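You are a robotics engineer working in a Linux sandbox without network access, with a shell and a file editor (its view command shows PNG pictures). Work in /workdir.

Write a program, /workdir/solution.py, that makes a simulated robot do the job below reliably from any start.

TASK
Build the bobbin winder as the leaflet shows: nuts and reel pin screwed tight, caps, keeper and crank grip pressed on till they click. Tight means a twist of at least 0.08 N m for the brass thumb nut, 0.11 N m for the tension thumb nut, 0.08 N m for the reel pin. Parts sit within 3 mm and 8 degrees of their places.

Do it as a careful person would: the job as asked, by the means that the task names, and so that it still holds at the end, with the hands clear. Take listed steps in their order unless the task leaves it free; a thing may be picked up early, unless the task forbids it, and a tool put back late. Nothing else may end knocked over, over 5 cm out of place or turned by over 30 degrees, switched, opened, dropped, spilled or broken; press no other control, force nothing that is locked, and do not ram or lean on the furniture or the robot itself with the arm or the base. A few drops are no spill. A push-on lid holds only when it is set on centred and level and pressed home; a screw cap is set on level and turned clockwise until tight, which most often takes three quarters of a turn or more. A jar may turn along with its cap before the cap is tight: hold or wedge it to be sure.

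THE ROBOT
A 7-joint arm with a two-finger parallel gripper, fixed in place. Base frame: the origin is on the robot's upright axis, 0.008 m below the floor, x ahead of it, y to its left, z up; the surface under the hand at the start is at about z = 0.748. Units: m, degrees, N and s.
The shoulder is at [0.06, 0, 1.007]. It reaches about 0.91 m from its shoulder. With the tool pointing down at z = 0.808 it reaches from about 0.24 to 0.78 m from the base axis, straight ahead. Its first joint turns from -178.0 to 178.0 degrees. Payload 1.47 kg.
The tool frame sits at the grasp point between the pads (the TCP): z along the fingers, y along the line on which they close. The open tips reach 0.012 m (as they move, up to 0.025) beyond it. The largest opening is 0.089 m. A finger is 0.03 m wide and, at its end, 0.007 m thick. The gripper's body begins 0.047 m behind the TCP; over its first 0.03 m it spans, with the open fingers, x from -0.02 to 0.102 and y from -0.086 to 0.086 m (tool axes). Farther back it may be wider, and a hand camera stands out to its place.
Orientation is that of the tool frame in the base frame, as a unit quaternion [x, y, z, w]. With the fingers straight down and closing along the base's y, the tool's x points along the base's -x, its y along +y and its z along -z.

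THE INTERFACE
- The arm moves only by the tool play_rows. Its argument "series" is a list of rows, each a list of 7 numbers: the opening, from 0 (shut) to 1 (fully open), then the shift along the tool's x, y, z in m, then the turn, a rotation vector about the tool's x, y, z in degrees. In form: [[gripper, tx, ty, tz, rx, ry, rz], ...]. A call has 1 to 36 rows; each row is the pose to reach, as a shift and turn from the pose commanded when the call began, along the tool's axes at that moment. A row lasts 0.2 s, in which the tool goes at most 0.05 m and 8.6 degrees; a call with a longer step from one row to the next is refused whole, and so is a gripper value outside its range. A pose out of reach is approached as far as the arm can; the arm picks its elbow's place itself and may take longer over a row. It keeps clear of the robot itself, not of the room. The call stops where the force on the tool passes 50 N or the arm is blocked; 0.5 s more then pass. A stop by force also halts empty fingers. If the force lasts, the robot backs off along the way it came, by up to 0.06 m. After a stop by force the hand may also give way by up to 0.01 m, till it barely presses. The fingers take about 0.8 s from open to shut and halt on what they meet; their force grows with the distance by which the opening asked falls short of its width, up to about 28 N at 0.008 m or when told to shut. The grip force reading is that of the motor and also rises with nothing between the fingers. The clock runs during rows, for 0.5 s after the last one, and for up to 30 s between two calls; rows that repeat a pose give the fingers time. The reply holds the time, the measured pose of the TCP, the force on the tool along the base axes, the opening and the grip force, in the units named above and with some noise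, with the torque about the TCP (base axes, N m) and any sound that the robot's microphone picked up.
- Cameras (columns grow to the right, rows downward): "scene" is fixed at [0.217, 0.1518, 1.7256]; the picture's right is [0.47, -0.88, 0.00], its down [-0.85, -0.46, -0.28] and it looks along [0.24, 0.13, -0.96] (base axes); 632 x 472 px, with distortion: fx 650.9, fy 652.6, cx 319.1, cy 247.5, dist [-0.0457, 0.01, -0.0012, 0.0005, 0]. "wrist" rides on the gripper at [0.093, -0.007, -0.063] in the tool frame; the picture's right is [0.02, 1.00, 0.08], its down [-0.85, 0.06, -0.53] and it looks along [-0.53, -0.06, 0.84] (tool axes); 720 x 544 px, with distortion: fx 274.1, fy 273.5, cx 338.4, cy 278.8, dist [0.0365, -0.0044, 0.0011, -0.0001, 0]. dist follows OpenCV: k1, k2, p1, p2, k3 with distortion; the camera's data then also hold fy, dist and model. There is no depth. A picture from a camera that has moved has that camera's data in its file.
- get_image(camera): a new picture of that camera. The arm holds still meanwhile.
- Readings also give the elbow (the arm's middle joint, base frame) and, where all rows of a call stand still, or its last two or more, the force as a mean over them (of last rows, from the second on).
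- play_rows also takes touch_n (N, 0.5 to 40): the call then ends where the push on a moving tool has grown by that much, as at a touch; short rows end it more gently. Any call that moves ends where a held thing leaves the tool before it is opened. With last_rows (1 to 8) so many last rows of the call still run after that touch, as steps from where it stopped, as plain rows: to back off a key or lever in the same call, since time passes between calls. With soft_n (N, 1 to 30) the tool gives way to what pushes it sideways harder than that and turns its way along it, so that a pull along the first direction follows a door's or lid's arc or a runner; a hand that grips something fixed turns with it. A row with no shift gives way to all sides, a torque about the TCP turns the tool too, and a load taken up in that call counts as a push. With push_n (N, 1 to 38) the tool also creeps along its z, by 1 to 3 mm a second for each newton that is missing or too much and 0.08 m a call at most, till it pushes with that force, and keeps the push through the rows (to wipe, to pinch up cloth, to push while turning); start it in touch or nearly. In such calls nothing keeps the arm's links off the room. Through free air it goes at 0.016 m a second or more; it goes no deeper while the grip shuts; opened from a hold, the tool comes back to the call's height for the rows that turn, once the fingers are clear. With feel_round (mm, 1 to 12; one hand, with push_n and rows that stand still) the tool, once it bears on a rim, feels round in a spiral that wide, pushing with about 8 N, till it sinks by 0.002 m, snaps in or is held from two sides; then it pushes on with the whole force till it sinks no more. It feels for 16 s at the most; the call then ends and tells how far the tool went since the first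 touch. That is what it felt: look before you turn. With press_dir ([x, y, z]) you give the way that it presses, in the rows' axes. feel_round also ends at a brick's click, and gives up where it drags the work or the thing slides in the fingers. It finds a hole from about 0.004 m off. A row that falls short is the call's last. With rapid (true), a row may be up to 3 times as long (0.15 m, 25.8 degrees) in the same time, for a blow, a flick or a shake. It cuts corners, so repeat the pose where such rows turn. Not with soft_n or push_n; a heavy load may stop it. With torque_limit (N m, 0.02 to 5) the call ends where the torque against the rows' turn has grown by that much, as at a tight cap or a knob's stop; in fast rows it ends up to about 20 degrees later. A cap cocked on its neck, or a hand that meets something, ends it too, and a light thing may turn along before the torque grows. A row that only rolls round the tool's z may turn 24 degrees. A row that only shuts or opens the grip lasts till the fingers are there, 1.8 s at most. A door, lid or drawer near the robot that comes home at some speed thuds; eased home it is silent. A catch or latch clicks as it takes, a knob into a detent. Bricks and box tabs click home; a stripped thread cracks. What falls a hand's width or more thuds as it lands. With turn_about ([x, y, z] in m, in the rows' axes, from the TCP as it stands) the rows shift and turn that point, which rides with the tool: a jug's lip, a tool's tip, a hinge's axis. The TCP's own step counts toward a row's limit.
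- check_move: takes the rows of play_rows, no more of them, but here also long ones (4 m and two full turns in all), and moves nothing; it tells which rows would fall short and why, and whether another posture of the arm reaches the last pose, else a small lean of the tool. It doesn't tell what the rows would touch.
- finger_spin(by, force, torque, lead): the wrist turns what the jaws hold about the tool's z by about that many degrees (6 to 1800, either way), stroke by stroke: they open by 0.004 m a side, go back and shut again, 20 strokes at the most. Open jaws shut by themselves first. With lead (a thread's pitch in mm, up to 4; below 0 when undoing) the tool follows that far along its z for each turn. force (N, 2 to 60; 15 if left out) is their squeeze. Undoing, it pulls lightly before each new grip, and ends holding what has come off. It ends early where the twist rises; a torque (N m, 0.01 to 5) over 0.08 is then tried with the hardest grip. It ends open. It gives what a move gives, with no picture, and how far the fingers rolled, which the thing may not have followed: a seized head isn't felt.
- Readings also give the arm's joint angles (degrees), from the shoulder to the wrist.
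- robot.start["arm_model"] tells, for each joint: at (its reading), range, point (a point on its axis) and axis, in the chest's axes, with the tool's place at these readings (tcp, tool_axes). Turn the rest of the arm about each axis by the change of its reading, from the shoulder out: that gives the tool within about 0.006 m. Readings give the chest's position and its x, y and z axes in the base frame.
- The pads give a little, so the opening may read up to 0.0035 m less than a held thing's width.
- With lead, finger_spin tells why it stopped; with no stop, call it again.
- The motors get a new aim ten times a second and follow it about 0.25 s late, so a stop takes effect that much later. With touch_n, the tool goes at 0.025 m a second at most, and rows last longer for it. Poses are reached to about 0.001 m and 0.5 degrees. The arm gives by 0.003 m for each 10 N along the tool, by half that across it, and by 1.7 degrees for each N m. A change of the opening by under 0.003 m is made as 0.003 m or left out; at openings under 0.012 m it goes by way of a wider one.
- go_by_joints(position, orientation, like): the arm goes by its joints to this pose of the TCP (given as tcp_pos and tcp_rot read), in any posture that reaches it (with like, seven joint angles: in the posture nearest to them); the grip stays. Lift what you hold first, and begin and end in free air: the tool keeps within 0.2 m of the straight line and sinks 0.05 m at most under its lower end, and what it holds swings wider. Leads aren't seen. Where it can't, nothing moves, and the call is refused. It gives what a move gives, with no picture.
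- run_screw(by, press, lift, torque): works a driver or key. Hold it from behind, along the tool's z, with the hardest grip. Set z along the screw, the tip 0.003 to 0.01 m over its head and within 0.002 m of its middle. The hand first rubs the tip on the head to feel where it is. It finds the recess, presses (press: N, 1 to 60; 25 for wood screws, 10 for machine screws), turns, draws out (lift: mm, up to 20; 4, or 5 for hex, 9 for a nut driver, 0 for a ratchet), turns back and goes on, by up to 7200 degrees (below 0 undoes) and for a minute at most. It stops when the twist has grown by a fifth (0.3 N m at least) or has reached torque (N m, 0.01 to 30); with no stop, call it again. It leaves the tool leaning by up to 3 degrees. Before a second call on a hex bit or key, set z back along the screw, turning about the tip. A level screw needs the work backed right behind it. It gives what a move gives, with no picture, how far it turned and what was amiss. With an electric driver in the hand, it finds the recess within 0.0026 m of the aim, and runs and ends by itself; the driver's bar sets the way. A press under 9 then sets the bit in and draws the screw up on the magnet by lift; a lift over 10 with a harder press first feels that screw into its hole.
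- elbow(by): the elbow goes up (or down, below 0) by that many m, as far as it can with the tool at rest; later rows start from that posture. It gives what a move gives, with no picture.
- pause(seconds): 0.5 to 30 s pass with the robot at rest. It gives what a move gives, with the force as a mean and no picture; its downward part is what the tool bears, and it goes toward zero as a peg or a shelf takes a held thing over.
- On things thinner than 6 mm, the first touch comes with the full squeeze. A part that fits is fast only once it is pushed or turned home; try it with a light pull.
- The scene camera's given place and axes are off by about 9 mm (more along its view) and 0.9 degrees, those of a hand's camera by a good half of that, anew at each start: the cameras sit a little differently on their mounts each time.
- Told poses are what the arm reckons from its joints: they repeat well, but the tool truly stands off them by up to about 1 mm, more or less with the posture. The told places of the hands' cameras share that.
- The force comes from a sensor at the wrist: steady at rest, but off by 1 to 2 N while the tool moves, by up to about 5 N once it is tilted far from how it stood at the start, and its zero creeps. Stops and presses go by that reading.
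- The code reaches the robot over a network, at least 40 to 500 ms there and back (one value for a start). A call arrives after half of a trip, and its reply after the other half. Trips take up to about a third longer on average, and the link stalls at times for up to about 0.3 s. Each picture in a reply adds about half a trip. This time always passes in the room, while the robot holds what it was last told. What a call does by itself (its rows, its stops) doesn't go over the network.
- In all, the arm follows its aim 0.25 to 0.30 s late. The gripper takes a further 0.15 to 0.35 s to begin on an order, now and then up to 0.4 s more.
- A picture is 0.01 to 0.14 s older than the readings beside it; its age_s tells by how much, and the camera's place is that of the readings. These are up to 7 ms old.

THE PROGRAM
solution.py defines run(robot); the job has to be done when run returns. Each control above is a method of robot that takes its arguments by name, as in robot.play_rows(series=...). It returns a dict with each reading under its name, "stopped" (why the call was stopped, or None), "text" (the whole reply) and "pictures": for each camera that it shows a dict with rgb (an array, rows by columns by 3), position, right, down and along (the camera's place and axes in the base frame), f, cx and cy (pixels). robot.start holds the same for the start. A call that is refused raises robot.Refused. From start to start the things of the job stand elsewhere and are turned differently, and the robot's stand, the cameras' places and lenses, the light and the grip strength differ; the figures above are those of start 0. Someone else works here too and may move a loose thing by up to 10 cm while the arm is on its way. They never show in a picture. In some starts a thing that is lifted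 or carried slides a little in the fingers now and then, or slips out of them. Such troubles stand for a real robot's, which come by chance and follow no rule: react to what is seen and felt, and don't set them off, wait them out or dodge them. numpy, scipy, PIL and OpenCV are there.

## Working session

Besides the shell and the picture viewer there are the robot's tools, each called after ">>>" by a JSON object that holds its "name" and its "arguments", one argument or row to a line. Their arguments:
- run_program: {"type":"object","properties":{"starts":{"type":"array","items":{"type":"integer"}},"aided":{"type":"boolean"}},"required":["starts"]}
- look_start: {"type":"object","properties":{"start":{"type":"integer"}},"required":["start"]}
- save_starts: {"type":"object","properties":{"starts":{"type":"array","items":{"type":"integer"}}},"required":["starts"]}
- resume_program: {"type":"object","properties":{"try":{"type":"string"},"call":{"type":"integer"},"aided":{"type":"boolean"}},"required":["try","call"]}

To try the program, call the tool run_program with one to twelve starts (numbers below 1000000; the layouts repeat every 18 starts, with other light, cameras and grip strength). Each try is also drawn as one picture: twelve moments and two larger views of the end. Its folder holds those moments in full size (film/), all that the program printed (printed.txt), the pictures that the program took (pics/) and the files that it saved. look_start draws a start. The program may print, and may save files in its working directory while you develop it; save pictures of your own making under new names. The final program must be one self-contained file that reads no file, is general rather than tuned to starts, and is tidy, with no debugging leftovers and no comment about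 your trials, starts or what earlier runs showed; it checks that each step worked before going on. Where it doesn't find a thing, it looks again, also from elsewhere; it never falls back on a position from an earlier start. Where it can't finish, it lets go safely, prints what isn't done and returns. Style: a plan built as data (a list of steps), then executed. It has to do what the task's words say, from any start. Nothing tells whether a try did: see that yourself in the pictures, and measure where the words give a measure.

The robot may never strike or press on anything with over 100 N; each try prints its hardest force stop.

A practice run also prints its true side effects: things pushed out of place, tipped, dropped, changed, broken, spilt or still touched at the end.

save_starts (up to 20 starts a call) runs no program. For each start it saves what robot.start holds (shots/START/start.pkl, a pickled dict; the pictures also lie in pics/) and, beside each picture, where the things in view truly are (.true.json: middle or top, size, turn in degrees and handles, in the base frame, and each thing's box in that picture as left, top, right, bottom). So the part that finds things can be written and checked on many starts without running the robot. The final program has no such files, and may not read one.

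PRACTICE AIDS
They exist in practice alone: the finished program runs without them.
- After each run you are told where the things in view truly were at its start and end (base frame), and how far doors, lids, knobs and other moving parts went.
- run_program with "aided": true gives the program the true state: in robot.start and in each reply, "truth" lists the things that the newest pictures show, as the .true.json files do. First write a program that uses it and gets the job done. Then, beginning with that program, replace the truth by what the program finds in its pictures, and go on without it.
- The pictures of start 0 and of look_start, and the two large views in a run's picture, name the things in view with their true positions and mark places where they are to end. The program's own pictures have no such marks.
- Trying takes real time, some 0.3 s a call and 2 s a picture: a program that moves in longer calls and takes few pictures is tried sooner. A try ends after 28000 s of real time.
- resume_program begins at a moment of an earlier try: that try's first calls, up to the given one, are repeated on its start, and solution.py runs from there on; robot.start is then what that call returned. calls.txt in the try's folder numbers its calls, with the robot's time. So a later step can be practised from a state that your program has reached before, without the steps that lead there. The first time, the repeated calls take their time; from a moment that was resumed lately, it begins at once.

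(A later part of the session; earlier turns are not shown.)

```bash
cd /workdir && cat src/a_head.py src/b_kin.py src/c_view.py src/h_arm.py src/i_space.py
```

```text
"""Builds the bobbin winder shown on the leaflet."""
import heapq
import itertools
from collections import namedtuple
from functools import cached_property

import cv2
import numpy as np
from scipy import ndimage
from scipy.optimize import least_squares, linear_sum_assignment
from scipy.spatial.transform import Rotation as Rot

MM = 0.001
UP = np.array([0.0, 0.0, 1.0])


def unit(v):
    v = np.asarray(v, float)
    return v / np.maximum(np.linalg.norm(v, axis=-1, keepdims=True), 1e-12)


def wrap(degrees):
    return (degrees + 180.0) % 360.0 - 180.0


def bearing(v):
    return np.degrees(np.arctan2(v[1], v[0]))


def level(heading):
    """The horizontal unit vector with that heading."""
    return np.array([np.cos(np.radians(heading)), np.sin(np.radians(heading)), 0.0])


def turn(axis, degrees):
    return Rot.from_rotvec(np.asarray(axis, float) * np.radians(degrees)).as_matrix()


def facing(heading, pitch=0.0):
    """Tool axes with the fingers down and the camera looking toward the heading; pitch swings the fingers that way."""
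    return turn(UP, heading) @ turn([0, 1, 0], 180.0 - pitch)


def ramp(value, low, high):
    """0 at low, 1 at high, and level beyond them."""
    return np.clip((value - low) / (high - low), 0.0, 1.0)


def apart(a, b):
    """The distance between points as seen from above."""
    return np.linalg.norm((np.asarray(a) - b)[..., :2], axis=-1)


class Chain:
    """Kinematics of the arm, for many postures at once. Angles are in degrees."""

    def __init__(self, start):
        model = start["arm_model"]
        chest = np.array(start["chest position"])
        self.rest = np.array(model["at"])
        self.limits = np.array(model["range"])
        self.points = np.array(model["point"]) + chest
        self.axes = unit(model["axis"])
        self.tcp = np.array(model["tcp"]) + chest
        self.tool = Rot.from_matrix(np.array(model["tool_axes"]).T).as_matrix()

    def forward(self, q):
        """Tool positions and axes, and each joint's point and axis."""
        change = np.radians(np.atleast_2d(q) - self.rest)
        R, t = np.tile(np.eye(3), (len(change), 1, 1)), np.zeros((len(change), 3))
        points, axes = [], []
        for point, axis, angle in zip(self.points, self.axes, change.T):
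            points.append(R @ point + t)
            axes.append(R @ axis)
            R = R @ Rot.from_rotvec(angle[:, None] * axis).as_matrix()
            t = points[-1] - R @ point
        return R @ self.tcp + t, R @ self.tool, np.stack(points, 1), np.stack(axes, 1)

    def inverse(self, p, R):
        """Postures with the elbow straight up, and how many degrees each is from a limit (below 0: out of reach)."""
        p, R = np.reshape(p, (-1, 3)), np.reshape(R, (-1, 3, 3))
        wrist = p - 0.25 * R[:, :, 2] - self.points[0]
        q = np.tile([0.0, 15.0, 0.0, 110.0, 0.0, 60.0, 0.0], (len(p), 1))
        q[:, 0] = bearing(wrist.T)
        q[:, 6] = wrap(q[:, 0] - bearing(R[:, :, 1].T) - 90.0)
        free = [0, 1, 3, 4, 5, 6]
        for _ in range(30):
            at, axes_now, points, axes = self.forward(q)
            miss = np.hstack([p - at, 0.3 * Rot.from_matrix(R @ axes_now.transpose(0, 2, 1)).as_rotvec()])
            if np.abs(miss).max() < 1e-5:
                break
            J = np.concatenate([np.cross(axes, at[:, None] - points), 0.3 * axes], 2)[:, free]
            step = np.linalg.solve(J @ J.transpose(0, 2, 1) + 1e-4 * np.eye(6), J @ miss[:, :, None])[:, :, 0]
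            q[:, free] += np.degrees(step / np.maximum(1.0, np.abs(step).max(1, keepdims=True) / 0.4))
            q[:, 3] = np.maximum(q[:, 3], 25.0)
        q[:, 6] = wrap(q[:, 6])
        margin = np.minimum(q - self.limits[:, 0], self.limits[:, 1] - q).min(1)
        margin = np.minimum(margin, q[:, 3] - 28.0)
        return q, np.where(np.abs(miss).max(1) < 3e-4, margin, -1.0)


FULL_WIDTH = 0.0888


def tip_reach(width):
    """How far the finger tips stand beyond the TCP at that opening."""
    return np.sqrt(0.055 ** 2 - (width / 2 - 0.009) ** 2) - 0.0299


def finger_boxes(width, inner=None):
    """Boxes (low and high corner, tool frame) round the fingers as they go from that opening to the inner one."""
    out, tip = width / 2, tip_reach(width)
    face = out if inner is None else inner / 2
    end = max(tip, tip_reach(2 * face))
    one = np.array([[[-0.016, face, tip - 0.012], [0.016, out + 0.0075, end]],
                    [[-0.016, face, tip - 0.030], [0.016, out + 0.012, end - 0.012]],
                    [[-0.016, face, tip - 0.045], [0.016, out + 0.020, end - 0.030]],
                    [[-0.016, face + 0.002, tip - 0.075], [0.016, out + 0.038, end - 0.043]],
                    [[-0.016, min(face, 0.015), -0.100], [0.016, out + 0.042, end - 0.055]]])
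    return np.concatenate([one, np.sort(one * [1, -1, 1], axis=1)])


def slopes_of(colours):
    """Products of an image's gradients: xx, xy and yy."""
    x, y = (cv2.Sobel(np.sqrt(colours + 10), -1, *order, scale=1 / 8) for order in ((1, 0), (0, 1)))
    return np.dstack([(x * x).sum(2), (x * y).sum(2), (y * y).sum(2)])


class View:
    """A picture with its camera, whose told place is corrected by the mount's error (a shift and a rotation vector)."""

    def __init__(self, picture, tcp, tool, width, mount=np.zeros(6)):
        self.rgb = np.asarray(picture["rgb"], np.uint8)
        self.pixels = self.rgb.astype(np.float32)
        self.focal = np.array([picture["f"], picture.get("fy", picture["f"])])
        self.centre = np.array([picture["cx"], picture["cy"]])
        self.dist = np.array(picture.get("dist", np.zeros(5)), float)
        self.told_eye = np.array(picture["position"], float)
        self.told_axes = Rot.from_matrix(np.column_stack([picture[k] for k in ("right", "down", "along")])).as_matrix()
        self.tcp, self.tool, self.width = tcp, tool, width
        self.correct(mount)
        self.clear = self.beside_fingers()
        self.white, self.screens = np.full(3, 160.0), []

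    @cached_property
    def slopes(self):
        return slopes_of(cv2.GaussianBlur(self.pixels, (0, 0), 0.7))

    def correct(self, mount):
        self.eye = self.told_eye + self.tool @ mount[:3]
        self.axes = self.told_axes @ Rot.from_rotvec(mount[3:6]).as_matrix()

    def project(self, points):
        """Pixels of points; those behind the camera or far to its side land well outside the picture."""
        local = (np.asarray(points) - self.eye) @ self.axes
        depth = np.maximum(local[..., 2], 1e-6)
        x, y = local[..., 0] / depth, local[..., 1] / depth
        k1, k2, p1, p2, k3 = self.dist
        r2 = x * x + y * y
        sane = r2 < 3.2
        x, y, r2 = np.where(sane, x, 0.0), np.where(sane, y, 0.0), np.where(sane, r2, 0.0)
        gain = 1 + r2 * (k1 + r2 * (k2 + r2 * k3))
        bent = np.stack([x * gain + 2 * p1 * x * y + p2 * (r2 + 2 * x * x),
                         y * gain + p1 * (r2 + 2 * y * y) + 2 * p2 * x * y], -1)
        return np.where(sane[..., None], bent * self.focal + self.centre, -5000.0)

    def rays(self, pixels):
        K = np.array([[self.focal[0], 0, self.centre[0]], [0, self.focal[1], self.centre[1]], [0, 0, 1]])
        flat = cv2.undistortPointsIter(np.reshape(pixels, (-1, 1, 2)).astype(float), K, self.dist, None, None,
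                                       (cv2.TERM_CRITERIA_COUNT, 20, 0))[:, 0]
        return unit(np.column_stack([flat, np.ones(len(flat))])) @ self.axes.T

    def on_level(self, pixels, z):
        rays = self.rays(pixels)
        return self.eye + rays * ((z - self.eye[2]) / np.minimum(rays[:, 2], -1e-3))[:, None]

    def inside(self, pixels, border=2):
        rows, columns = self.rgb.shape[:2]
        return (pixels >= border).all(-1) & (pixels[..., 0] < columns - 1 - border) & (pixels[..., 1] < rows - 1 - border)

    def sample(self, pixels, image=None):
        image = self.pixels if image is None else image
        flat = np.reshape(pixels, (-1, 2)).astype(np.float32)
        count = len(flat)
        grid = np.resize(flat, (count // 512 + 1, 512, 2)) if count else np.zeros((1, 1, 2), np.float32)
        values = cv2.remap(image, grid, None, cv2.INTER_LINEAR, borderMode=cv2.BORDER_REPLICATE)
        return values.reshape((-1,) + image.shape[2:])[:count].reshape(np.shape(pixels)[:-1] + image.shape[2:])

    def beside_fingers(self):
        """A mask of the pixels that the fingers don't hide."""
        mask = np.full(self.rgb.shape[:2], 255, np.uint8)
        lattice = np.array(list(itertools.product(np.linspace(0, 1, 7), repeat=3)))
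        for low, high in finger_boxes(self.width):
            pixels = self.project(self.tcp + (low + lattice * (high - low)) @ self.tool.T)
            pixels = pixels[pixels[:, 0] > -4000]
            if len(pixels) > 2:
                cv2.fillConvexPoly(mask, cv2.convexHull(pixels.round().astype(np.int32)), 0)
        return mask

    def shows(self, pixels, border=2):
        return self.inside(pixels, border) & (self.sample(pixels, self.clear) == 255)

    def from_above(self, points):
        """The colours at these points, and which of them are in view."""
        pixels = self.project(points)
        return self.sample(pixels), self.shows(pixels)

    def sees(self, points, border=2):
        seen = self.shows(self.project(points), border)
        for screen in self.screens:
            seen &= ~screen.hides(self.eye, points)
        return seen

    def fineness(self, points):
        """Pixels to the mm at these points, or 0 where they are hidden."""
        offset = points - self.eye
        distance = np.linalg.norm(offset, axis=-1)
        return self.sees(points, 20) * self.focal[0] * MM / distance * np.sqrt(np.abs(offset[..., 2]) / distance)

    def across(self, points, tangents):
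        """Pixels of points on a line, and the picture's directions across that line."""
        pixels = self.project(points)
        along = unit(self.project(points + 1e-4 * tangents) - pixels)
        return pixels, np.column_stack([along[:, 1], -along[:, 0]])


class Chart:
    """A level grid of points."""

    def __init__(self, middle, heading, half_sizes, cell):
        self.axes, self.cell = turn(UP, heading), cell
        self.corner = middle - self.axes @ np.r_[half_sizes, 0.0]
        self.shape = tuple(int(2 * half / cell) + 1 for half in half_sizes)
        self.points = self.point(np.moveaxis(np.indices(self.shape), 0, -1))

    def point(self, index):
        return self.corner + self.cell * np.asarray(index, float) @ self.axes[:, :2].T

    def index(self, point):
        return (point - self.corner) @ self.axes[:, :2] / self.cell


def peaks_along(strength, offsets):
    """For each row, the offset of its highest value, between the samples, and that value (0 at a row's end)."""
    rows, best = np.arange(len(strength)), strength.argmax(1)
    k = np.clip(best, 1, len(offsets) - 2)
    before, at, after = strength[rows, k - 1], strength[rows, k], strength[rows, k + 1]
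    between = np.clip(0.5 * (before - after) / np.minimum(before - 2 * at + after, -1e-9), -1, 1)
    return offsets[k] + between * (offsets[1] - offsets[0]), np.where(k == best, at, 0.0)


class Trouble(Exception):
    """A move or a check didn't turn out as it should."""


def between(start, end, step=0.03):
    """Poses from one to another, near enough to each other to be rows."""
    (p, R), (q, S) = start, end
    swing = Rot.from_matrix(R.T @ S).as_rotvec()
    count = int(max(np.linalg.norm(q - p) / step, np.degrees(np.linalg.norm(swing)) / 8.2)) + 1
    return [(p + share * (q - p), R @ Rot.from_rotvec(share * swing).as_matrix()) for share in np.arange(1, count + 1) / count]


class Arm:
    """The robot's controls, with poses in the base frame, and its latest readings."""

    def __init__(self, robot):
        self.robot, self.chain = robot, Chain(robot.start)
        self.clicks = 0
        self.note(robot.start)
        self.opening = self.width
        self.camera = (np.array(robot.start["pictures"]["wrist"]["position"]) - self.tcp) @ self.tool

    def note(self, reply):
        self.tcp, self.tool = np.array(reply["tcp_pos"]), Rot.from_quat(reply["tcp_rot"]).as_matrix()
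        self.force, self.torque = np.array(reply["ft_force"]), np.array(reply["wrist_torque"])
        self.width, self.joints = reply["gripper_width"], np.array(reply["joint angles"])
        self.stopped = reply.get("stopped")
        heard = " ".join(line for line in reply.get("text", "").splitlines() if line.startswith("heard"))
        self.clicks += "snap" in heard or "click" in heard

    def call(self, control, **arguments):
        try:
            self.note(getattr(self.robot, control)(**arguments))
        except self.robot.Refused as refusal:
            raise Trouble(f"the robot refused a move ({refusal})")

    @property
    def pose(self):
        return self.tcp, self.tool

    def play(self, poses, **options):
        """Goes through the poses; tells whether it got to their end."""
        while poses:
            swings = Rot.from_matrix([self.tool.T @ R for _, R in poses[:36]]).as_rotvec(degrees=True)
            count = int(np.cumprod(np.linalg.norm(swings, axis=1) < 170).sum())
            series = [[min(self.opening / FULL_WIDTH, 1.0), *((p - self.tcp) @ self.tool), *swing]
                      for (p, _), swing in zip(poses, swings[:count])]
            self.call("play_rows", series=np.array(series).tolist(), **options)
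            if self.stopped:
                return False
            poses = poses[count:] and between(self.pose, poses[count]) + poses[count + 1:]
        return True

    def move(self, p, R=None, step=0.02, **options):
        return self.play(between(self.pose, (p, self.tool if R is None else R), step), **options)

    def follow(self, waypoints, step=0.03):
        """Goes through the waypoints in free air."""
        legs = zip([self.pose] + waypoints, waypoints)
        p, R = waypoints[-1]
        if self.play([pose for start, end in legs for pose in between(start, end, step)]):
            if np.linalg.norm(p - self.tcp) < 2 * MM or self.move(p, R) and np.linalg.norm(p - self.tcp) < 4 * MM:
                return
        raise Trouble(f"the arm stopped short ({self.stopped or 'out of reach'})")

    def rise(self, height):
        """Goes straight up to that height, also out of a push."""
        for _ in range(3):
            if self.tcp[2] < height - 2 * MM and not self.move(np.r_[self.tcp[:2], height], step=0.012):
                raise Trouble(f"the hand was stopped as it rose ({self.stopped})")

    def lift_elbow(self):
        q, margin = self.chain.inverse(*self.pose)
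        if margin[0] > 0 and abs(wrap(q[0, 6] - self.joints[6])) > 6:
            self.call("elbow", by=0.2)

    @property
    def holds(self):
        return self.width > self.opening + 0.003

    def grip(self, opening):
        self.opening = float(np.clip(opening, 0, FULL_WIDTH))
        self.play([self.pose] * 3)

    def picture(self, mount):
        return View(self.robot.get_image(camera="wrist")["pictures"]["wrist"], self.tcp, self.tool, self.width, mount)


def box_distances(points, boxes):
    """For points (..., n, 3), the least distance of any of them from any box; below 0 inside one."""
    gaps = np.abs(points[..., None, :] - boxes.mean(1)) - (boxes[:, 1] - boxes[:, 0]) / 2
    return (np.linalg.norm(np.maximum(gaps, 0), axis=-1) + np.minimum(gaps.max(-1), 0)).min((-1, -2), initial=1.0)


def box_points(boxes, count):
    shares = np.array(list(itertools.product(np.linspace(0, 1, count), repeat=3)))
    return (boxes[:, :1] + shares * (boxes[:, 1:] - boxes[:, :1])).reshape(-1, 3)


def heading_and_pitch(R):
    heading = bearing(R[:, 1]) - 90
    return heading, np.degrees(np.arctan2(R[:, 2] @ level(heading), -R[2, 2]))


class Space:
    """Where the hand can go, given the leaflets, the table's height and points on the small things."""

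    def __init__(self, arm, stands, table, ground, points):
        self.arm, self.stands, self.table, self.ground, self.points = arm, stands, table, ground, points
        self.housing = np.array([[[-0.040, -0.054, -0.150], [0.040, 0.054, -0.075]],
                                 [[-0.060, -0.032, -0.132], [0.000, 0.032, -0.080]],
                                 [[-0.048, -0.048, -0.240], [0.048, 0.048, -0.150]],
                                 [[0.000, -0.020, -0.175], [arm.camera[0] + 0.02, 0.020, arm.camera[2] - 0.02]],
                                 arm.camera + [[-0.020, -0.024, -0.050], [0.034, 0.024, -0.012]],
                                 arm.camera + [[-0.022, -0.024, -0.012], [0.014, 0.024, 0.017]]])

    def postures(self, p, R):
        """The arm's postures for these poses, and whether each is within reach and keeps the arm off the leaflets."""
        q, margin = self.arm.chain.inverse(p, R)
        joints = self.arm.chain.forward(q)[2][:, 3:]
        links = np.concatenate([joints, (joints[:, 1:] + joints[:, :-1]) / 2], 1)
        fine = (margin > 6) & (np.abs(q[:, 6]) < 162) & (links[..., 2].min(1) > self.table + 0.075)
        for stand in self.stands:
            fine &= stand.distance(links).min(1) > 0.06
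        return q, fine

    def clearance(self, p, R, fingers, held=np.zeros((0, 2, 3))):
        """For each pose, how far the hand stays from things; the bulk of the hand has to keep further off."""
        near, bulk = np.concatenate([fingers, held]), self.housing + [[-0.003], [0.003]]
        boxes = np.concatenate([near, bulk])
        outline = p[:, None] + box_points(boxes, 3) @ R.transpose(0, 2, 1)
        lowest = outline[:, -27 * len(bulk):]
        gaps = [(lowest[..., 2] - self.ground(lowest)).min(1)]
        for stand in self.stands:
            gaps += [stand.distance(outline).min(1) - 0.002, stand.DEPTH + 0.01 - stand.local(outline)[1].max(1)]
        low, high = outline.min(1) - 0.015, outline.max(1) + 0.015
        gaps.append([box_distances((self.points[((self.points > a) & (self.points < b)).all(1)] - at) @ axes, boxes)
                     for at, axes, a, b in zip(p, R, low, high)])
        return np.min(gaps, 0)

    def allows(self, poses, fingers, least=0.002):
        """Whether the hand can be in each of these poses."""
        p, R = (np.array(column) for column in zip(*poses))
        return self.postures(p, R)[1] & (self.clearance(p, R, fingers) > least)

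    def pick_of(self, poses, fingers, costs=0.0, least=0.0008):
        """The roomiest and handiest of these poses, or None if the hand can be in none."""
        p, R = (np.array(column) for column in zip(*poses))
        q, fine = self.postures(p, R)
        room = np.full(len(p), -1.0)
        room[fine] = self.clearance(p[fine], R[fine], fingers) if fine.any() else []
        costs = costs + self.awkwardness(q, room)
        return poses[np.where(room > least, costs, np.inf).argmin()] if room.max() > least else None

    def awkwardness(self, q, room):
        roll = q[:, 6]
        return 4 * ramp(room, 0.008, 0) ** 2 + np.abs(roll - self.arm.joints[6]) / 400 + ramp(np.abs(roll), 110, 170)

    def route(self, goal, lowest, held=np.zeros((0, 2, 3))):
        """Waypoints that go up, across and down to a pose, as low as things allow but with the TCP no lower than given."""
        (p, R), (q, S) = self.arm.pose, goal
        (heading, pitch), (end_heading, end_pitch) = heading_and_pitch(R), heading_and_pitch(S)
        swing = wrap(end_heading - heading)
        fingers = finger_boxes(self.arm.width)
        hubs = [stand.foot - back * level(stand.heading) + side * level(stand.heading + 90)
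                for stand in self.stands[:1] for back in (0.15, 0.25) for side in (0.0, 0.15, -0.15, 0.3, -0.3)]
        floor = max(p[2], q[2], lowest)
        ends = self.clearance(np.array([p, q]), np.array([R, S]), fingers, held).min()
        options = itertools.product((0, 0.02, 0.04, 0.07, 0.11, 0.18), [[]] + [[hub, hub] for hub in hubs],
                                    (swing, swing - np.copysign(360, swing)))
        for rise, via, swing in sorted(options, key=lambda o: o[0] + sum(0.02 + 0.05 * apart(hub, (p + q) / 2) for hub in o[1])):
            shares = [0, 0, 1, 1] if via else [0, 1]
            stations = np.array([[*at[:2], floor + rise, heading + share * swing, pitch + share * (end_pitch - pitch)]
                                 for at, share in zip([p, *via, q], shares)])
            path = np.vstack([np.linspace(a, b, int(max(apart(a, b) / 0.02, np.linalg.norm((a - b)[3:]) / 8)) + 2)
                              for a, b in zip(stations, stations[1:])])
            places, axes = path[:, :3], np.array([facing(*angles) for angles in path[:, 3:]])
            joints, fine = self.postures(places, axes)
            fine[:max(fine.argmax(), 1)] |= fine[:4].any()
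            if fine.all() and np.abs(np.diff(joints, axis=0)).max() < 60:
                if self.clearance(places, axes, fingers, held).min() > np.clip(ends - MM, 0.002, 0.009):
                    return list(zip(places, axes)) + [goal]
        raise Trouble("there is no free way for the hand")
```

```bash
cd /workdir && cat src/j_bench.py src/k_grasp.py x_log.py x_run.py mk.sh lg.sh
```

```text
ROUGH_TABLE = 0.748
# A height of the TCP over the table at which the fingers pass over every part.
HIGH = 0.125
# The score from which a sighting needs no second look.
SURE = 0.4
NUDGES = lattice(np.arange(-2, 2.1), np.arange(-2, 2.1), [0])
# Places to take pictures of, behind and left of the middle of the leaflet's lower edge.
SURVEY = [(-0.30, -0.24), (-0.17, -0.24), (-0.05, -0.24), (0.06, -0.28), (-0.05, -0.08), (-0.17, -0.08), (-0.30, -0.08),
          (-0.30, 0.08), (-0.17, 0.08), (-0.05, 0.08), (0.06, 0.26), (-0.05, 0.24), (-0.17, 0.24), (-0.30, 0.24)]
# The tilts at which parts come to rest, besides upright.
TILTS = {"crank grip": (90, 180), "idler cap": (45, 90, 180), "bobbin keeper": (45, 90, 180), "reel cap": (25, 90, 180),
         "hand wheel": (7, 15, 162), "idler wheel": (15, 90, 165, 180), "spindle pulley": (25, 90, 110), "reel pin": (95,),
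         "tension disc": (20, 40), "felt washer": (20, 40), "thread reel": (15, 90)}
# Views of the base for calibrating the camera: heading against the base's bearing, pitch, outward shift and height.
CALIBRATION_VIEWS = [(-20, 0, -0.04, 0.22), (-75, 0, -0.03, 0.16), (-170, 0, -0.08, 0.17), (75, 0, -0.03, 0.16),
                     (20, 25, -0.04, 0.15), (20, -20, -0.03, 0.18)]


class Bench:
    """What is known of the table and the things on it, and the ways of finding out more."""

    def __init__(self, arm):
        self.arm, self.mount, self.white = arm, np.zeros(6), np.full(3, 160.0)
        self.base, self.stands, self.boards, self.pedestals = None, [], [], []
        self.loose, self.missing, self.built, self.views = [], [], [], []

    def look(self):
        view = self.arm.picture(self.mount)
        view.white, view.screens = self.white, self.stands
        return view

    def assembly(self):
        """The posts, and the parts built onto them so far."""
        return [Body(name, self.base.place(local), UP, self.base.scale) for name, local in [*POSTS.items(), *self.built]]

    def ground(self, points):
        rise = PLATE[2] * (self.base.beyond(points) < MM)
        for board in self.boards:
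            rise = np.maximum(rise, BOARD * (board.beyond(points) < MM))
        return self.base.table + rise * MM * self.base.scale

    def space(self, ignored=None):
        points = [self.base.place(lattice(np.linspace(-110, 110, 38), np.linspace(-42, 42, 15), [-4]) / MM)]
        for body in self.assembly() + self.loose:
            if body is not ignored:
                points.append(body.hull())
        for wheel in (body for body in self.loose if body.name == "hand wheel" and body is not ignored):
            points.append([wheel.at(26) + 0.8 * wheel.radius * level(angle) for angle in range(0, 360, 10)])
        return Space(self.arm, self.stands, self.base.table, self.ground, np.vstack(points))

    def on_table(self, deep, along):
        """A point on the table, measured from the middle of the leaflet's lower edge."""
        leaflet = self.stands[0]
        return leaflet.foot + deep * level(leaflet.heading) + along * level(leaflet.heading + 90)

    def swing_to(self, p, heading, pitch=0.0):
        """Goes by the joints to the nearest pose within reach; for use high above the table."""
        for inward, twist in itertools.product(np.arange(0, 0.2, 0.02), (0, -20, 20)):
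            place, R = p - inward * np.sign(apart(p, 0) - 0.5) * level(bearing(p)), facing(heading + twist, pitch)
            q, margin = self.arm.chain.inverse(place, R)
            if margin[0] > 14:
                return self.arm.call("go_by_joints", position=place.tolist(), like=q[0].tolist(),
                                     orientation=Rot.from_matrix(R).as_quat().tolist())

    def find_base(self):
        for toward in (0, 40, -40, 20, -20):
            self.swing_to(0.38 * level(toward) + 1.05 * UP, toward - 20)
            views = [self.look()]
            base = spot_base(views[0], 0.5 * level(toward) + (ROUGH_TABLE + 0.01) * UP, (0.45, 0.55), range(0, 180, 3), (0.92, 1, 1.08))
            if base is None:
                continue
            for heading, pitch, outward, height in CALIBRATION_VIEWS:
                ahead = bearing(base.top)
                self.swing_to(np.r_[base.top[:2], ROUGH_TABLE + height] + outward * level(ahead), ahead + heading, pitch)
                views.append(self.look())
            base, mount, agreeing = calibrate(views, base)
            leaflet = find_leaflet(views, base) if (agreeing > 50).sum() >= 5 else None
            if leaflet:
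                break
        else:
            raise Trouble("the winder's base and its leaflet were not found")
        self.mount, self.white = mount, paper_colour(views, leaflet)
        self.stands += [leaflet] + find_neighbours(views, leaflet)
        for view in views:
            view.white = self.white
        self.base = max((base, base._replace(yaw=base.yaw + 180)),
                        key=lambda way: sum(agreement(views[1:], way.post(name))[0] for name in POSTS))

    def feel_plate(self):
        """Touches the plate, and sets the heights that the camera gives by it."""
        self.arm.grip(0.012)
        space, spot = self.space(), self.base.place((48, 22, 0))
        poses = [(spot + (tip_reach(self.arm.width) + 0.010) * UP, facing(heading)) for heading in range(0, 360, 10)]
        pose = space.pick_of(poses, finger_boxes(self.arm.width), least=0.005)
        if pose:
            self.arm.follow(space.route(pose, space.table + HIGH))
            self.arm.move(pose[0] - 0.018 * UP, pose[1], 0.003, touch_n=3)
            error = self.arm.tcp[2] - tip_reach(self.arm.width) - spot[2]
            if self.arm.stopped and abs(error) < 0.004:
                self.mount[2] -= error
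                self.base = self.base._replace(top=self.base.top + error * UP)
                self.stands[:] = [stand._replace(foot=stand.foot + error * UP) for stand in self.stands]
            self.arm.rise(space.table + HIGH)

    def view_of(self, target, distance, heading=None, slant=18):
        """Takes a picture of a place, if the hand can get there; as far as may be, toward that heading and at that slant."""
        space, now = self.space(), heading_and_pitch(self.arm.tool)[0]
        options = np.array(list(itertools.product(range(0, 360, 15), (0, -20, -40, 20), (6, 18, 33), (0, 0.03, 0.06, 0.12))))
        toward, pitch, angle, further = options.T
        R = np.array([facing(*angles) for angles in options[:, :2]])
        sight = np.column_stack([-np.tan(np.radians(angle)), 0 * angle, 1 + 0 * angle]) * (distance + further[:, None])
        p = target - (R @ (sight + self.arm.camera)[..., None])[..., 0]
        q, fine = space.postures(p, R)
        fine &= p[:, 2] > space.table + (0.045 if self.boards else HIGH - 0.012)
        costs = (np.abs(wrap(toward - now)) / 200 if heading is None else np.abs(wrap(toward - heading)) / 25)
        costs += space.awkwardness(q, 1.0) + np.abs(pitch) / 15 + np.abs(angle + pitch - slant) / 30 + further / 0.04
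        fingers = finger_boxes(self.arm.width)
        roomy = (k for k in np.flatnonzero(fine)[np.argsort(costs[fine])] if space.clearance(p[[k]], R[[k]], fingers)[0] > 0.014)
        for k in itertools.islice(roomy, 5):
            try:
                route = space.route((p[k], R[k]), space.table + HIGH - 0.012)
            except Trouble:
                continue
            self.arm.follow(route)
            return [self.look()]
        return []

    def views_round(self, target, distance, headings):
        return [view for heading in headings for view in self.view_of(target, distance, heading, 33)]

    def survey(self):
        """Pictures of the whole table, from above the tallest of the parts."""
        return [view for deep, along in SURVEY for view in self.view_of(self.on_table(deep, along), 0.18)]

    def follow_base(self, views):
        """Takes up small shifts of the base; tells whether it is still about where it was."""
        base, _, agreeing = fit_base(views, self.base, 3, (6, 3, 2))
        if agreeing.max(initial=0) < 35 or apart(base.top, self.base.top) > 0.005:
            return False
        self.base = base
        return True

    def find_base_again(self):
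        for distance, half_size in ((0.20, 0.25), (0.30, 0.35)):
            for view in self.view_of(self.base.top, distance, self.base.yaw + 90) or self.view_of(self.base.top, distance):
                base = spot_base(view, self.base.top, (half_size,) * 2, self.base.yaw + np.arange(-90, 90, 3), [self.base.scale])
                if base:
                    base = fit_base([view], base._replace(top=np.r_[base.top[:2], self.base.top[2]]), 3)[0]
                    self.base = max((base, base._replace(yaw=base.yaw + 180)), key=lambda way: sum(
                        agreement([view], Body(name, way.place(local), UP, way.scale))[0]
                        for name, local in [*POSTS.items(), *self.built]))
                    return
        raise Trouble("the base was not found again")

    def unclaimed(self, points):
        """Whether nothing that is known stands at these points."""
        return np.all([stand.distance(points) > 2 * MM for stand in self.stands]
                      + [apart(points, body.middle) > body.radius + MM for body in self.assembly() + self.loose], 0)

    def plan(self, middle, half_sizes):
        return Plan(self.views, np.r_[middle[:2], self.base.table], self.stands[0].heading, half_sizes, self.unclaimed, self.ground)

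    def sightings(self, plan, names, count):
        """Places where these parts may be. One that isn't plainly standing somewhere is also sought in other poses."""
        scale = self.base.scale
        sightings = [sighting for name in set(names) for sighting in spot_upright(plan, name, scale, count)]
        standing = [body for _, body in share_out(sightings, [name for name in names if name != "crank grip"], SURE)
                    if not self.on_an_edge(body)]
        for name in set(names) - {"pin holder"}:
            if names.count(name) > sum(body.name == name for body in standing):
                radius, _, finish = OUTLINES[name][1]
                places = plan.peaks(scale * radius, scale * (min(radius, 15) + np.array([-3, 0, BOARD, PLATE[2]])), finish)
                places = [place for place in places if all(apart(place, body.middle) > body.radius + 2 * MM for body in standing)]
                sightings += spot_fallen(plan, name, scale, places[:(count + 1) // 2], TILTS.get(name, (20, 45, 90)))
        return sightings

    def on_an_edge(self, body):
        return any(-3 * MM < raised.beyond(body.middle) < body.radius + MM for raised in [self.base, *self.boards])

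    def take_stock(self, plan):
        """Finds the missing parts in a plan, with a closer look wherever there is doubt."""
        sightings, visited = self.sightings(plan, self.missing, 14 if len(self.missing) > 3 else 6), []
        for _ in range(12):
            found = share_out(sightings, self.missing)
            weakest = {name: min([s.score for s in found if s.body.name == name], default=0) for name in self.missing}
            rivals = [s for s in sightings if s.score > max(0.7 * weakest[s.body.name], 0.1)
                      and all(apart(s.body.middle, body.middle) > body.radius + 0.012 for _, body in found)]
            doubts = [s for s in found if s.score < SURE or s.body.tilt > 0 or self.on_an_edge(s.body)]
            doubts = [body for _, body in doubts + sorted(rivals, key=lambda s: -s.score)
                      if body.name != "pin holder" and all(apart(body.middle, place) > 0.015 for place in visited)]
            if not doubts:
                break
            place, way = doubts[0].middle, bearing(doubts[0].axis) if doubts[0].tilt > 60 else self.stands[0].heading + 90
            self.loose, known = self.loose + [body for _, body in found], self.loose
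            try:
                self.views += self.views_round(place, 0.11, (way, way + 180))
            finally:
                self.loose = known
            visited.append(place)
            names = {body.name for _, body in sightings if apart(body.middle, place) < 0.015}
            names |= {name for name, score in weakest.items() if score < SURE}
            sightings = [s for s in sightings if apart(s.body.middle, place) >= 0.015] + [
                s for name in names for s in self.sightings(self.plan(place, (0.05, 0.05)), [name], 3)
                if apart(s.body.middle, place) < 0.015]
        for _, body in share_out(sightings, self.missing, 0.2):
            self.missing.remove(body.name)
            self.loose.append(self.at_rest(body))
        self.missing = [name for name in self.missing if name != "pin holder"]

    def at_rest(self, body):
        """Tidies a sighting: which way up the part is, and just what it stands on."""
        if body.name in EITHER_WAY_UP and body.tilt > 90:
            body = body.flipped()
        if body.name in CAPS and 60 < body.tilt < 120:
            body = hole_end_first(self.views, body)
        if body.radius * np.radians(body.tilt) > 1.2 * MM:
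            return body
        levels = self.base.table + MM * body.scale * np.array((0, BOARD, *HOLDERS.get(body.name, ())))
        if self.base.beyond(body.middle) < 0:
            levels = self.base.top[2:]
        foot = np.r_[body.middle[:2], levels[np.abs(levels - body.foot[2]).argmin()]]
        return fit_body(best_views(self.views, foot), body._replace(foot=foot, axis=UP), np.eye(3)[:2] * MM)

    def lose(self, body):
        self.loose = [other for other in self.loose if other is not body]
        self.missing.append(body.name)

    def search(self, near=None):
        """Takes new pictures, round a place or of the whole table, and sets right what is known of the loose parts."""
        if near is None:
            self.views, plan_area = self.survey(), (self.on_table(-0.11, 0), (0.27, 0.40))
        else:
            near = np.r_[near[:2], self.base.table]
            places = [near + 0.06 * level(self.stands[0].heading + angle) for angle in (45, 135, 225, 315)]
            self.views, plan_area = [view for place in places for view in self.view_of(place, 0.18)], (near, (0.15, 0.15))
        self.follow_base(self.views)
        for body in list(self.loose):
            views = best_views(self.views, body.middle)
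            if len(views) > 1 and body.name != "pin holder" and slide(views, body, NUDGES).score < 0.12:
                self.lose(body)
        plan = self.plan(*plan_area)
        if near is None:
            self.boards = find_boards(plan)
            self.stands[1:] = find_neighbours(self.views, self.stands[0]) or self.stands[1:]
        self.take_stock(plan)

    def crank_heading(self, views, wheel):
        """The way from the wheel's middle to its crank pin."""
        pin = Body("crank pin", wheel.at(10), UP, wheel.scale)
        throws = CRANK_THROW * MM * wheel.scale * np.array([level(angle) for angle in range(0, 360, 2)])
        score, pin = slide(views, pin, throws)
        if score < 0.03:
            raise Trouble("the crank pin was not seen")
        way = bearing(pin.foot - wheel.foot)
        return bearing(fit_body(views, pin, [level(way + 90) * MM]).foot - wheel.foot)

    def free_spots(self, near, radius):
        """Flat, open places on and between the boards, the handiest first."""
        ends, ahead = [board.middle for board in self.boards], level(self.stands[0].heading)
        spots = (np.linspace(*ends, 30)[:, None] + np.outer(np.linspace(-0.11, 0.11, 15), ahead)).reshape(-1, 3)
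        room = np.min([self.base.beyond(spots), self.stands[0].distance(spots) - 0.02]
                      + [np.abs(board.beyond(spots)) + 0.004 for board in self.boards]
                      + [apart(spots, body.middle) - body.radius for body in self.loose]
                      + [apart(spots, place) - 0.010 for place in self.pedestals], 0) - radius
        spots[:, 2] = self.ground(spots)
        costs = apart(spots, near) + 0.5 * np.abs(apart(spots, 0) - 0.5) + 0.3 * ramp(room, 0.04, 0.01)
        return spots[np.argsort(costs)][room[np.argsort(costs)] > 0.015]


# Where each part is held: its radius there, and the heights between which the pads should cover it.
BANDS = {"spacer collar": (7, 1.8, 7.9), "spindle pulley": (8.9, 2.5, 11.8), "idler wheel": (18, 1.8, 8.1),
         "hand wheel": (31.9, 1.8, 8.7), "idler cap": (7, 2.5, 10.4), "brass thumb nut": (8.9, 2.2, 10.7),
         "crank grip": (7, 6, 23.6), "bobbin": (10.2, 1.6, 11.7), "bobbin keeper": (6.5, 2.5, 11.5),
         "tension disc": (12, -1.2, 2.5), "tension spring": (6.3, 2, 11.8), "tension thumb nut": (10.95, 2, 11),
         "reel pin": (7.9, 8.0, 14.7), "felt washer": (13.9, -1, 3.9), "thread reel": (16, 20, 46.8),
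         "reel cap": (10, 2.5, 10.5)}
PAD = (0.015, 0.035)
# How much wider than a part the fingers open to go round it.
SLACK = 0.010
# The least and the most that the hand can pitch close to the table.
PITCHES = (-60, 24)
Grasp = namedtuple("Grasp", "pose hold")


def grip_width(body):
    return 2 * BANDS[body.name][0] * MM * body.scale


def fingers_round(body, slack=SLACK):
    return finger_boxes(grip_width(body) + slack, grip_width(body))


def bounds(body):
    points = body.hull()
    return np.array([[points.min(0), points.max(0)]])


def pitch_for(hold, tilt=0.0):
    """The pitch of the hand, nearest to straight down, at which a held part has that tilt."""
    upright = np.degrees(np.arctan2(-hold.axis[0], -hold.axis[2]))
    return min(wrap(upright + tilt), wrap(upright - tilt), key=abs)


def hover(grasp):
    """The pose short of a grasp from which the fingers slide round the part."""
    p, R = grasp.pose
    return p - R[:, 2] * (tip_reach(grip_width(grasp.hold)) - bounds(grasp.hold)[0, 0, 2] + 0.016), R


def grasps(space, body, pitches, headings=None):
    """Yields the ways in which the hand can take a part, the best first; pitches maps each pitch to its cost."""
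    if headings is None:
        headings = bearing(body.axis) + np.array([0, 180]) if 1 < body.tilt < 179 else np.arange(0, 360, 10)
    _, low, high = BANDS[body.name]
    half, tip, fingers = (high - low) / 2 * MM * body.scale, tip_reach(grip_width(body)), fingers_round(body)
    seats = np.array([(x * MM, 0, tip - depth) for x in (0, -5, 5, -9, 9, -12, 12)
                      for depth in (half, *MM * np.array([-2, -1, 0, 0.5, 1, 2, 3, 4, 6, 8]))])
    angles = np.array(list(itertools.product(headings, pitches)))
    R = np.array([facing(*pair) for pair in angles])
    p = body.at((low + high) / 2) - seats @ R.transpose(0, 2, 1)
    band = seats[:, None] + np.linspace(-half, half, 21)[:, None] * (body.axis @ R)[:, None, None]
    margin = np.minimum(PAD[0] - np.abs(band[..., 0]), tip - band[..., 2])
    covered = (margin > -1e-5).mean(-1) * 2 * half
    edge = lattice((-15, 0, 15), np.array([-1, 1]) * (grip_width(body) / 2 / MM + 1), [tip / MM])
    edge = np.vstack([edge, edge + np.sign(edge) * [0, SLACK / 2 + 0.007, 0]])
    corners = p[:, :, None] + (edge @ R.transpose(0, 2, 1))[:, None]
    above = (corners[..., 2] - space.ground(corners)).min(-1)
    fine = (covered > min(0.003, 0.8 * half)) & (margin.max(-1) > min(0.0025, 0.8 * half)) & (above > 0.2 * MM)
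    if body.tilt == 0:
        fine &= corners[..., 2].min(-1) > body.at(min(low - 0.1, max(low - 1, 1.2)))[2]
    costs = (3 * ramp(covered, min(2 * half, 0.010), 0) + ramp(margin.max(-1), 0.005, 0.002) + 2 * ramp(above, 1.3 * MM, 0)
             + (np.abs(seats[:, 0]) + np.abs(tip - half - seats[:, 2]) / 2) / 0.015
             + np.array([pitches[pitch] for pitch in angles[:, 1]])[:, None])
    costs = np.where(fine, costs, np.inf).reshape(len(R), 7, -1)
    turns, offsets = np.nonzero(np.isfinite(costs).any(2))
    depths = costs.argmin(2)[turns, offsets]
    p, R, costs = p[turns, offsets * costs.shape[2] + depths], R[turns], costs[turns, offsets, depths]
    if not len(p):
        return
    q, fine = space.postures(p, R)
    waiting = [(costs[k] + space.awkwardness(q[[k]], 1.0)[0], k, False) for k in np.flatnonzero(fine)]
    heapq.heapify(waiting)
    while waiting:
        _, k, checked = heapq.heappop(waiting)
        grasp = Grasp((p[k], R[k]), body.within(p[k], R[k]))
        if not checked:
            room = space.clearance(p[[k]], R[[k]], fingers)
            if room[0] > 0.5 * MM:
                heapq.heappush(waiting, (costs[k] + space.awkwardness(q[[k]], room)[0], k, True))
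        elif space.allows([*between(grasp.pose, hover(grasp), 0.015), (p[k] + 0.05 * UP, R[k])], fingers, 0.5 * MM).all():
            yield grasp


def righting_pitches(body, tilt):
    """Pitches, with their costs, at which to take a part that is to be turned to that tilt and set down."""
    swing = abs(body.tilt - tilt)
    return {pitch: abs(pitch) / 60 + max(pitch + swing - PITCHES[1], 0) / 5
            for pitch in range(PITCHES[0], 1, 5) if pitch + swing < PITCHES[1] + 14}

import pickle, time
np.set_printoptions(precision=2,suppress=True,linewidth=200)
class Spy:
    """dev only: logs calls"""
    def __init__(s,robot): s.r=robot; s.start=robot.start; s.Refused=robot.Refused; s.o=robot.start; s.shots=[]; s.n=0; s.log=open('log.txt','w'); s.truth=robot.start.get('truth')
    def __getattr__(s,name):
        def f(**k):
            s.n+=1
            o=getattr(s.r,name)(**k)
            if name=='get_image':
                pic=dict(o['pictures'][k['camera']]); pic['rgb']=cv2.imencode('.png',np.asarray(pic['rgb'],np.uint8))[1]
                s.shots.append(dict(n=s.n,pic=pic,cam=k['camera'],truth=o.get('truth'),o={k:v for k,v in s.o.items() if k in('tcp_pos','tcp_rot','gripper_width')})); s.truth=o.get('truth')
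                print(s.n,'PIC',len(s.shots)-1,file=s.log)
            else:
                s.o=o
                extra=[l for l in o['text'].split('\n') if l.split(':')[0] not in s.start or l.startswith('stopped')]; extra=[l.replace('the arm took longer over some rows, to go no faster than its joints allow','') for l in extra]
                print(s.n,'t%.0f'%o['time_s'],name,{a:(b if a!='series' else (len(b),np.round(b[-1],4).tolist())) for a,b in k.items() if a not in('like','orientation','position')},o['tcp_pos'],'F',o['ft_force'],'T',o['wrist_torque'],'w',o['gripper_width'],o['grip_force'],*extra,file=s.log)
            return o
        return f
    def say(s,*a): print('#',*a,file=s.log); s.log.flush()
    def dump(s,**k): s.log.flush(); pickle.dump(dict(shots=s.shots,**k),open('shots.pkl','wb'))
def state(b): return dict(mount=b.mount,white=b.white,base=b.base and tuple(b.base),stands=[tuple(s) for s in b.stands],loose=[tuple(s) for s in b.loose],fitted=[tuple(s) for s in b.assembly()],boards=[tuple(s) for s in b.boards])
def run(robot):
    robot=Spy(robot); job=Job(robot); t0=time.time(); c0=time.process_time()
    try:
        job.prepare(); print('missing',job.bench.missing,'calls',robot.n,'cpu %.0f'%(time.process_time()-c0))
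        for x in job.bench.loose: robot.say('found',x.name,x.middle*1e3,'tilt %.0f'%x.tilt)
        for step in STEPS:
            robot.say('STEP',step.part); job.do(step)
        job.arm.rise(job.bench.base.table+.16); job.bench.look(); print('DONE')
    except Trouble as t: print('FAILED',t)
    finally: robot.dump(**state(job.bench)); print('real %.0f cpu %.0f'%(time.time()-t0,time.process_time()-c0))
#!/bin/bash
cd /workdir; cat src/*.py x_log.py x_run.py > solution.py; python3 -m py_compile solution.py
#!/bin/bash
# lg.sh rundir from to
awk -v a=$2 -v b=$3 '/^[0-9]/{n=$1+0} n>=a && n<=b' /workdir/runs/$1*/log.txt | sed -e "s/play_rows {'series': //; s/the force on the tool changed by as much as was asked/TOUCH/; s/the commanded pose now lies on the row's line, as far along as the tool got//; s/, /,/g; s/\b0\.\([0-9]\)/.\1/g" | cut -c1-${4:-330}
```

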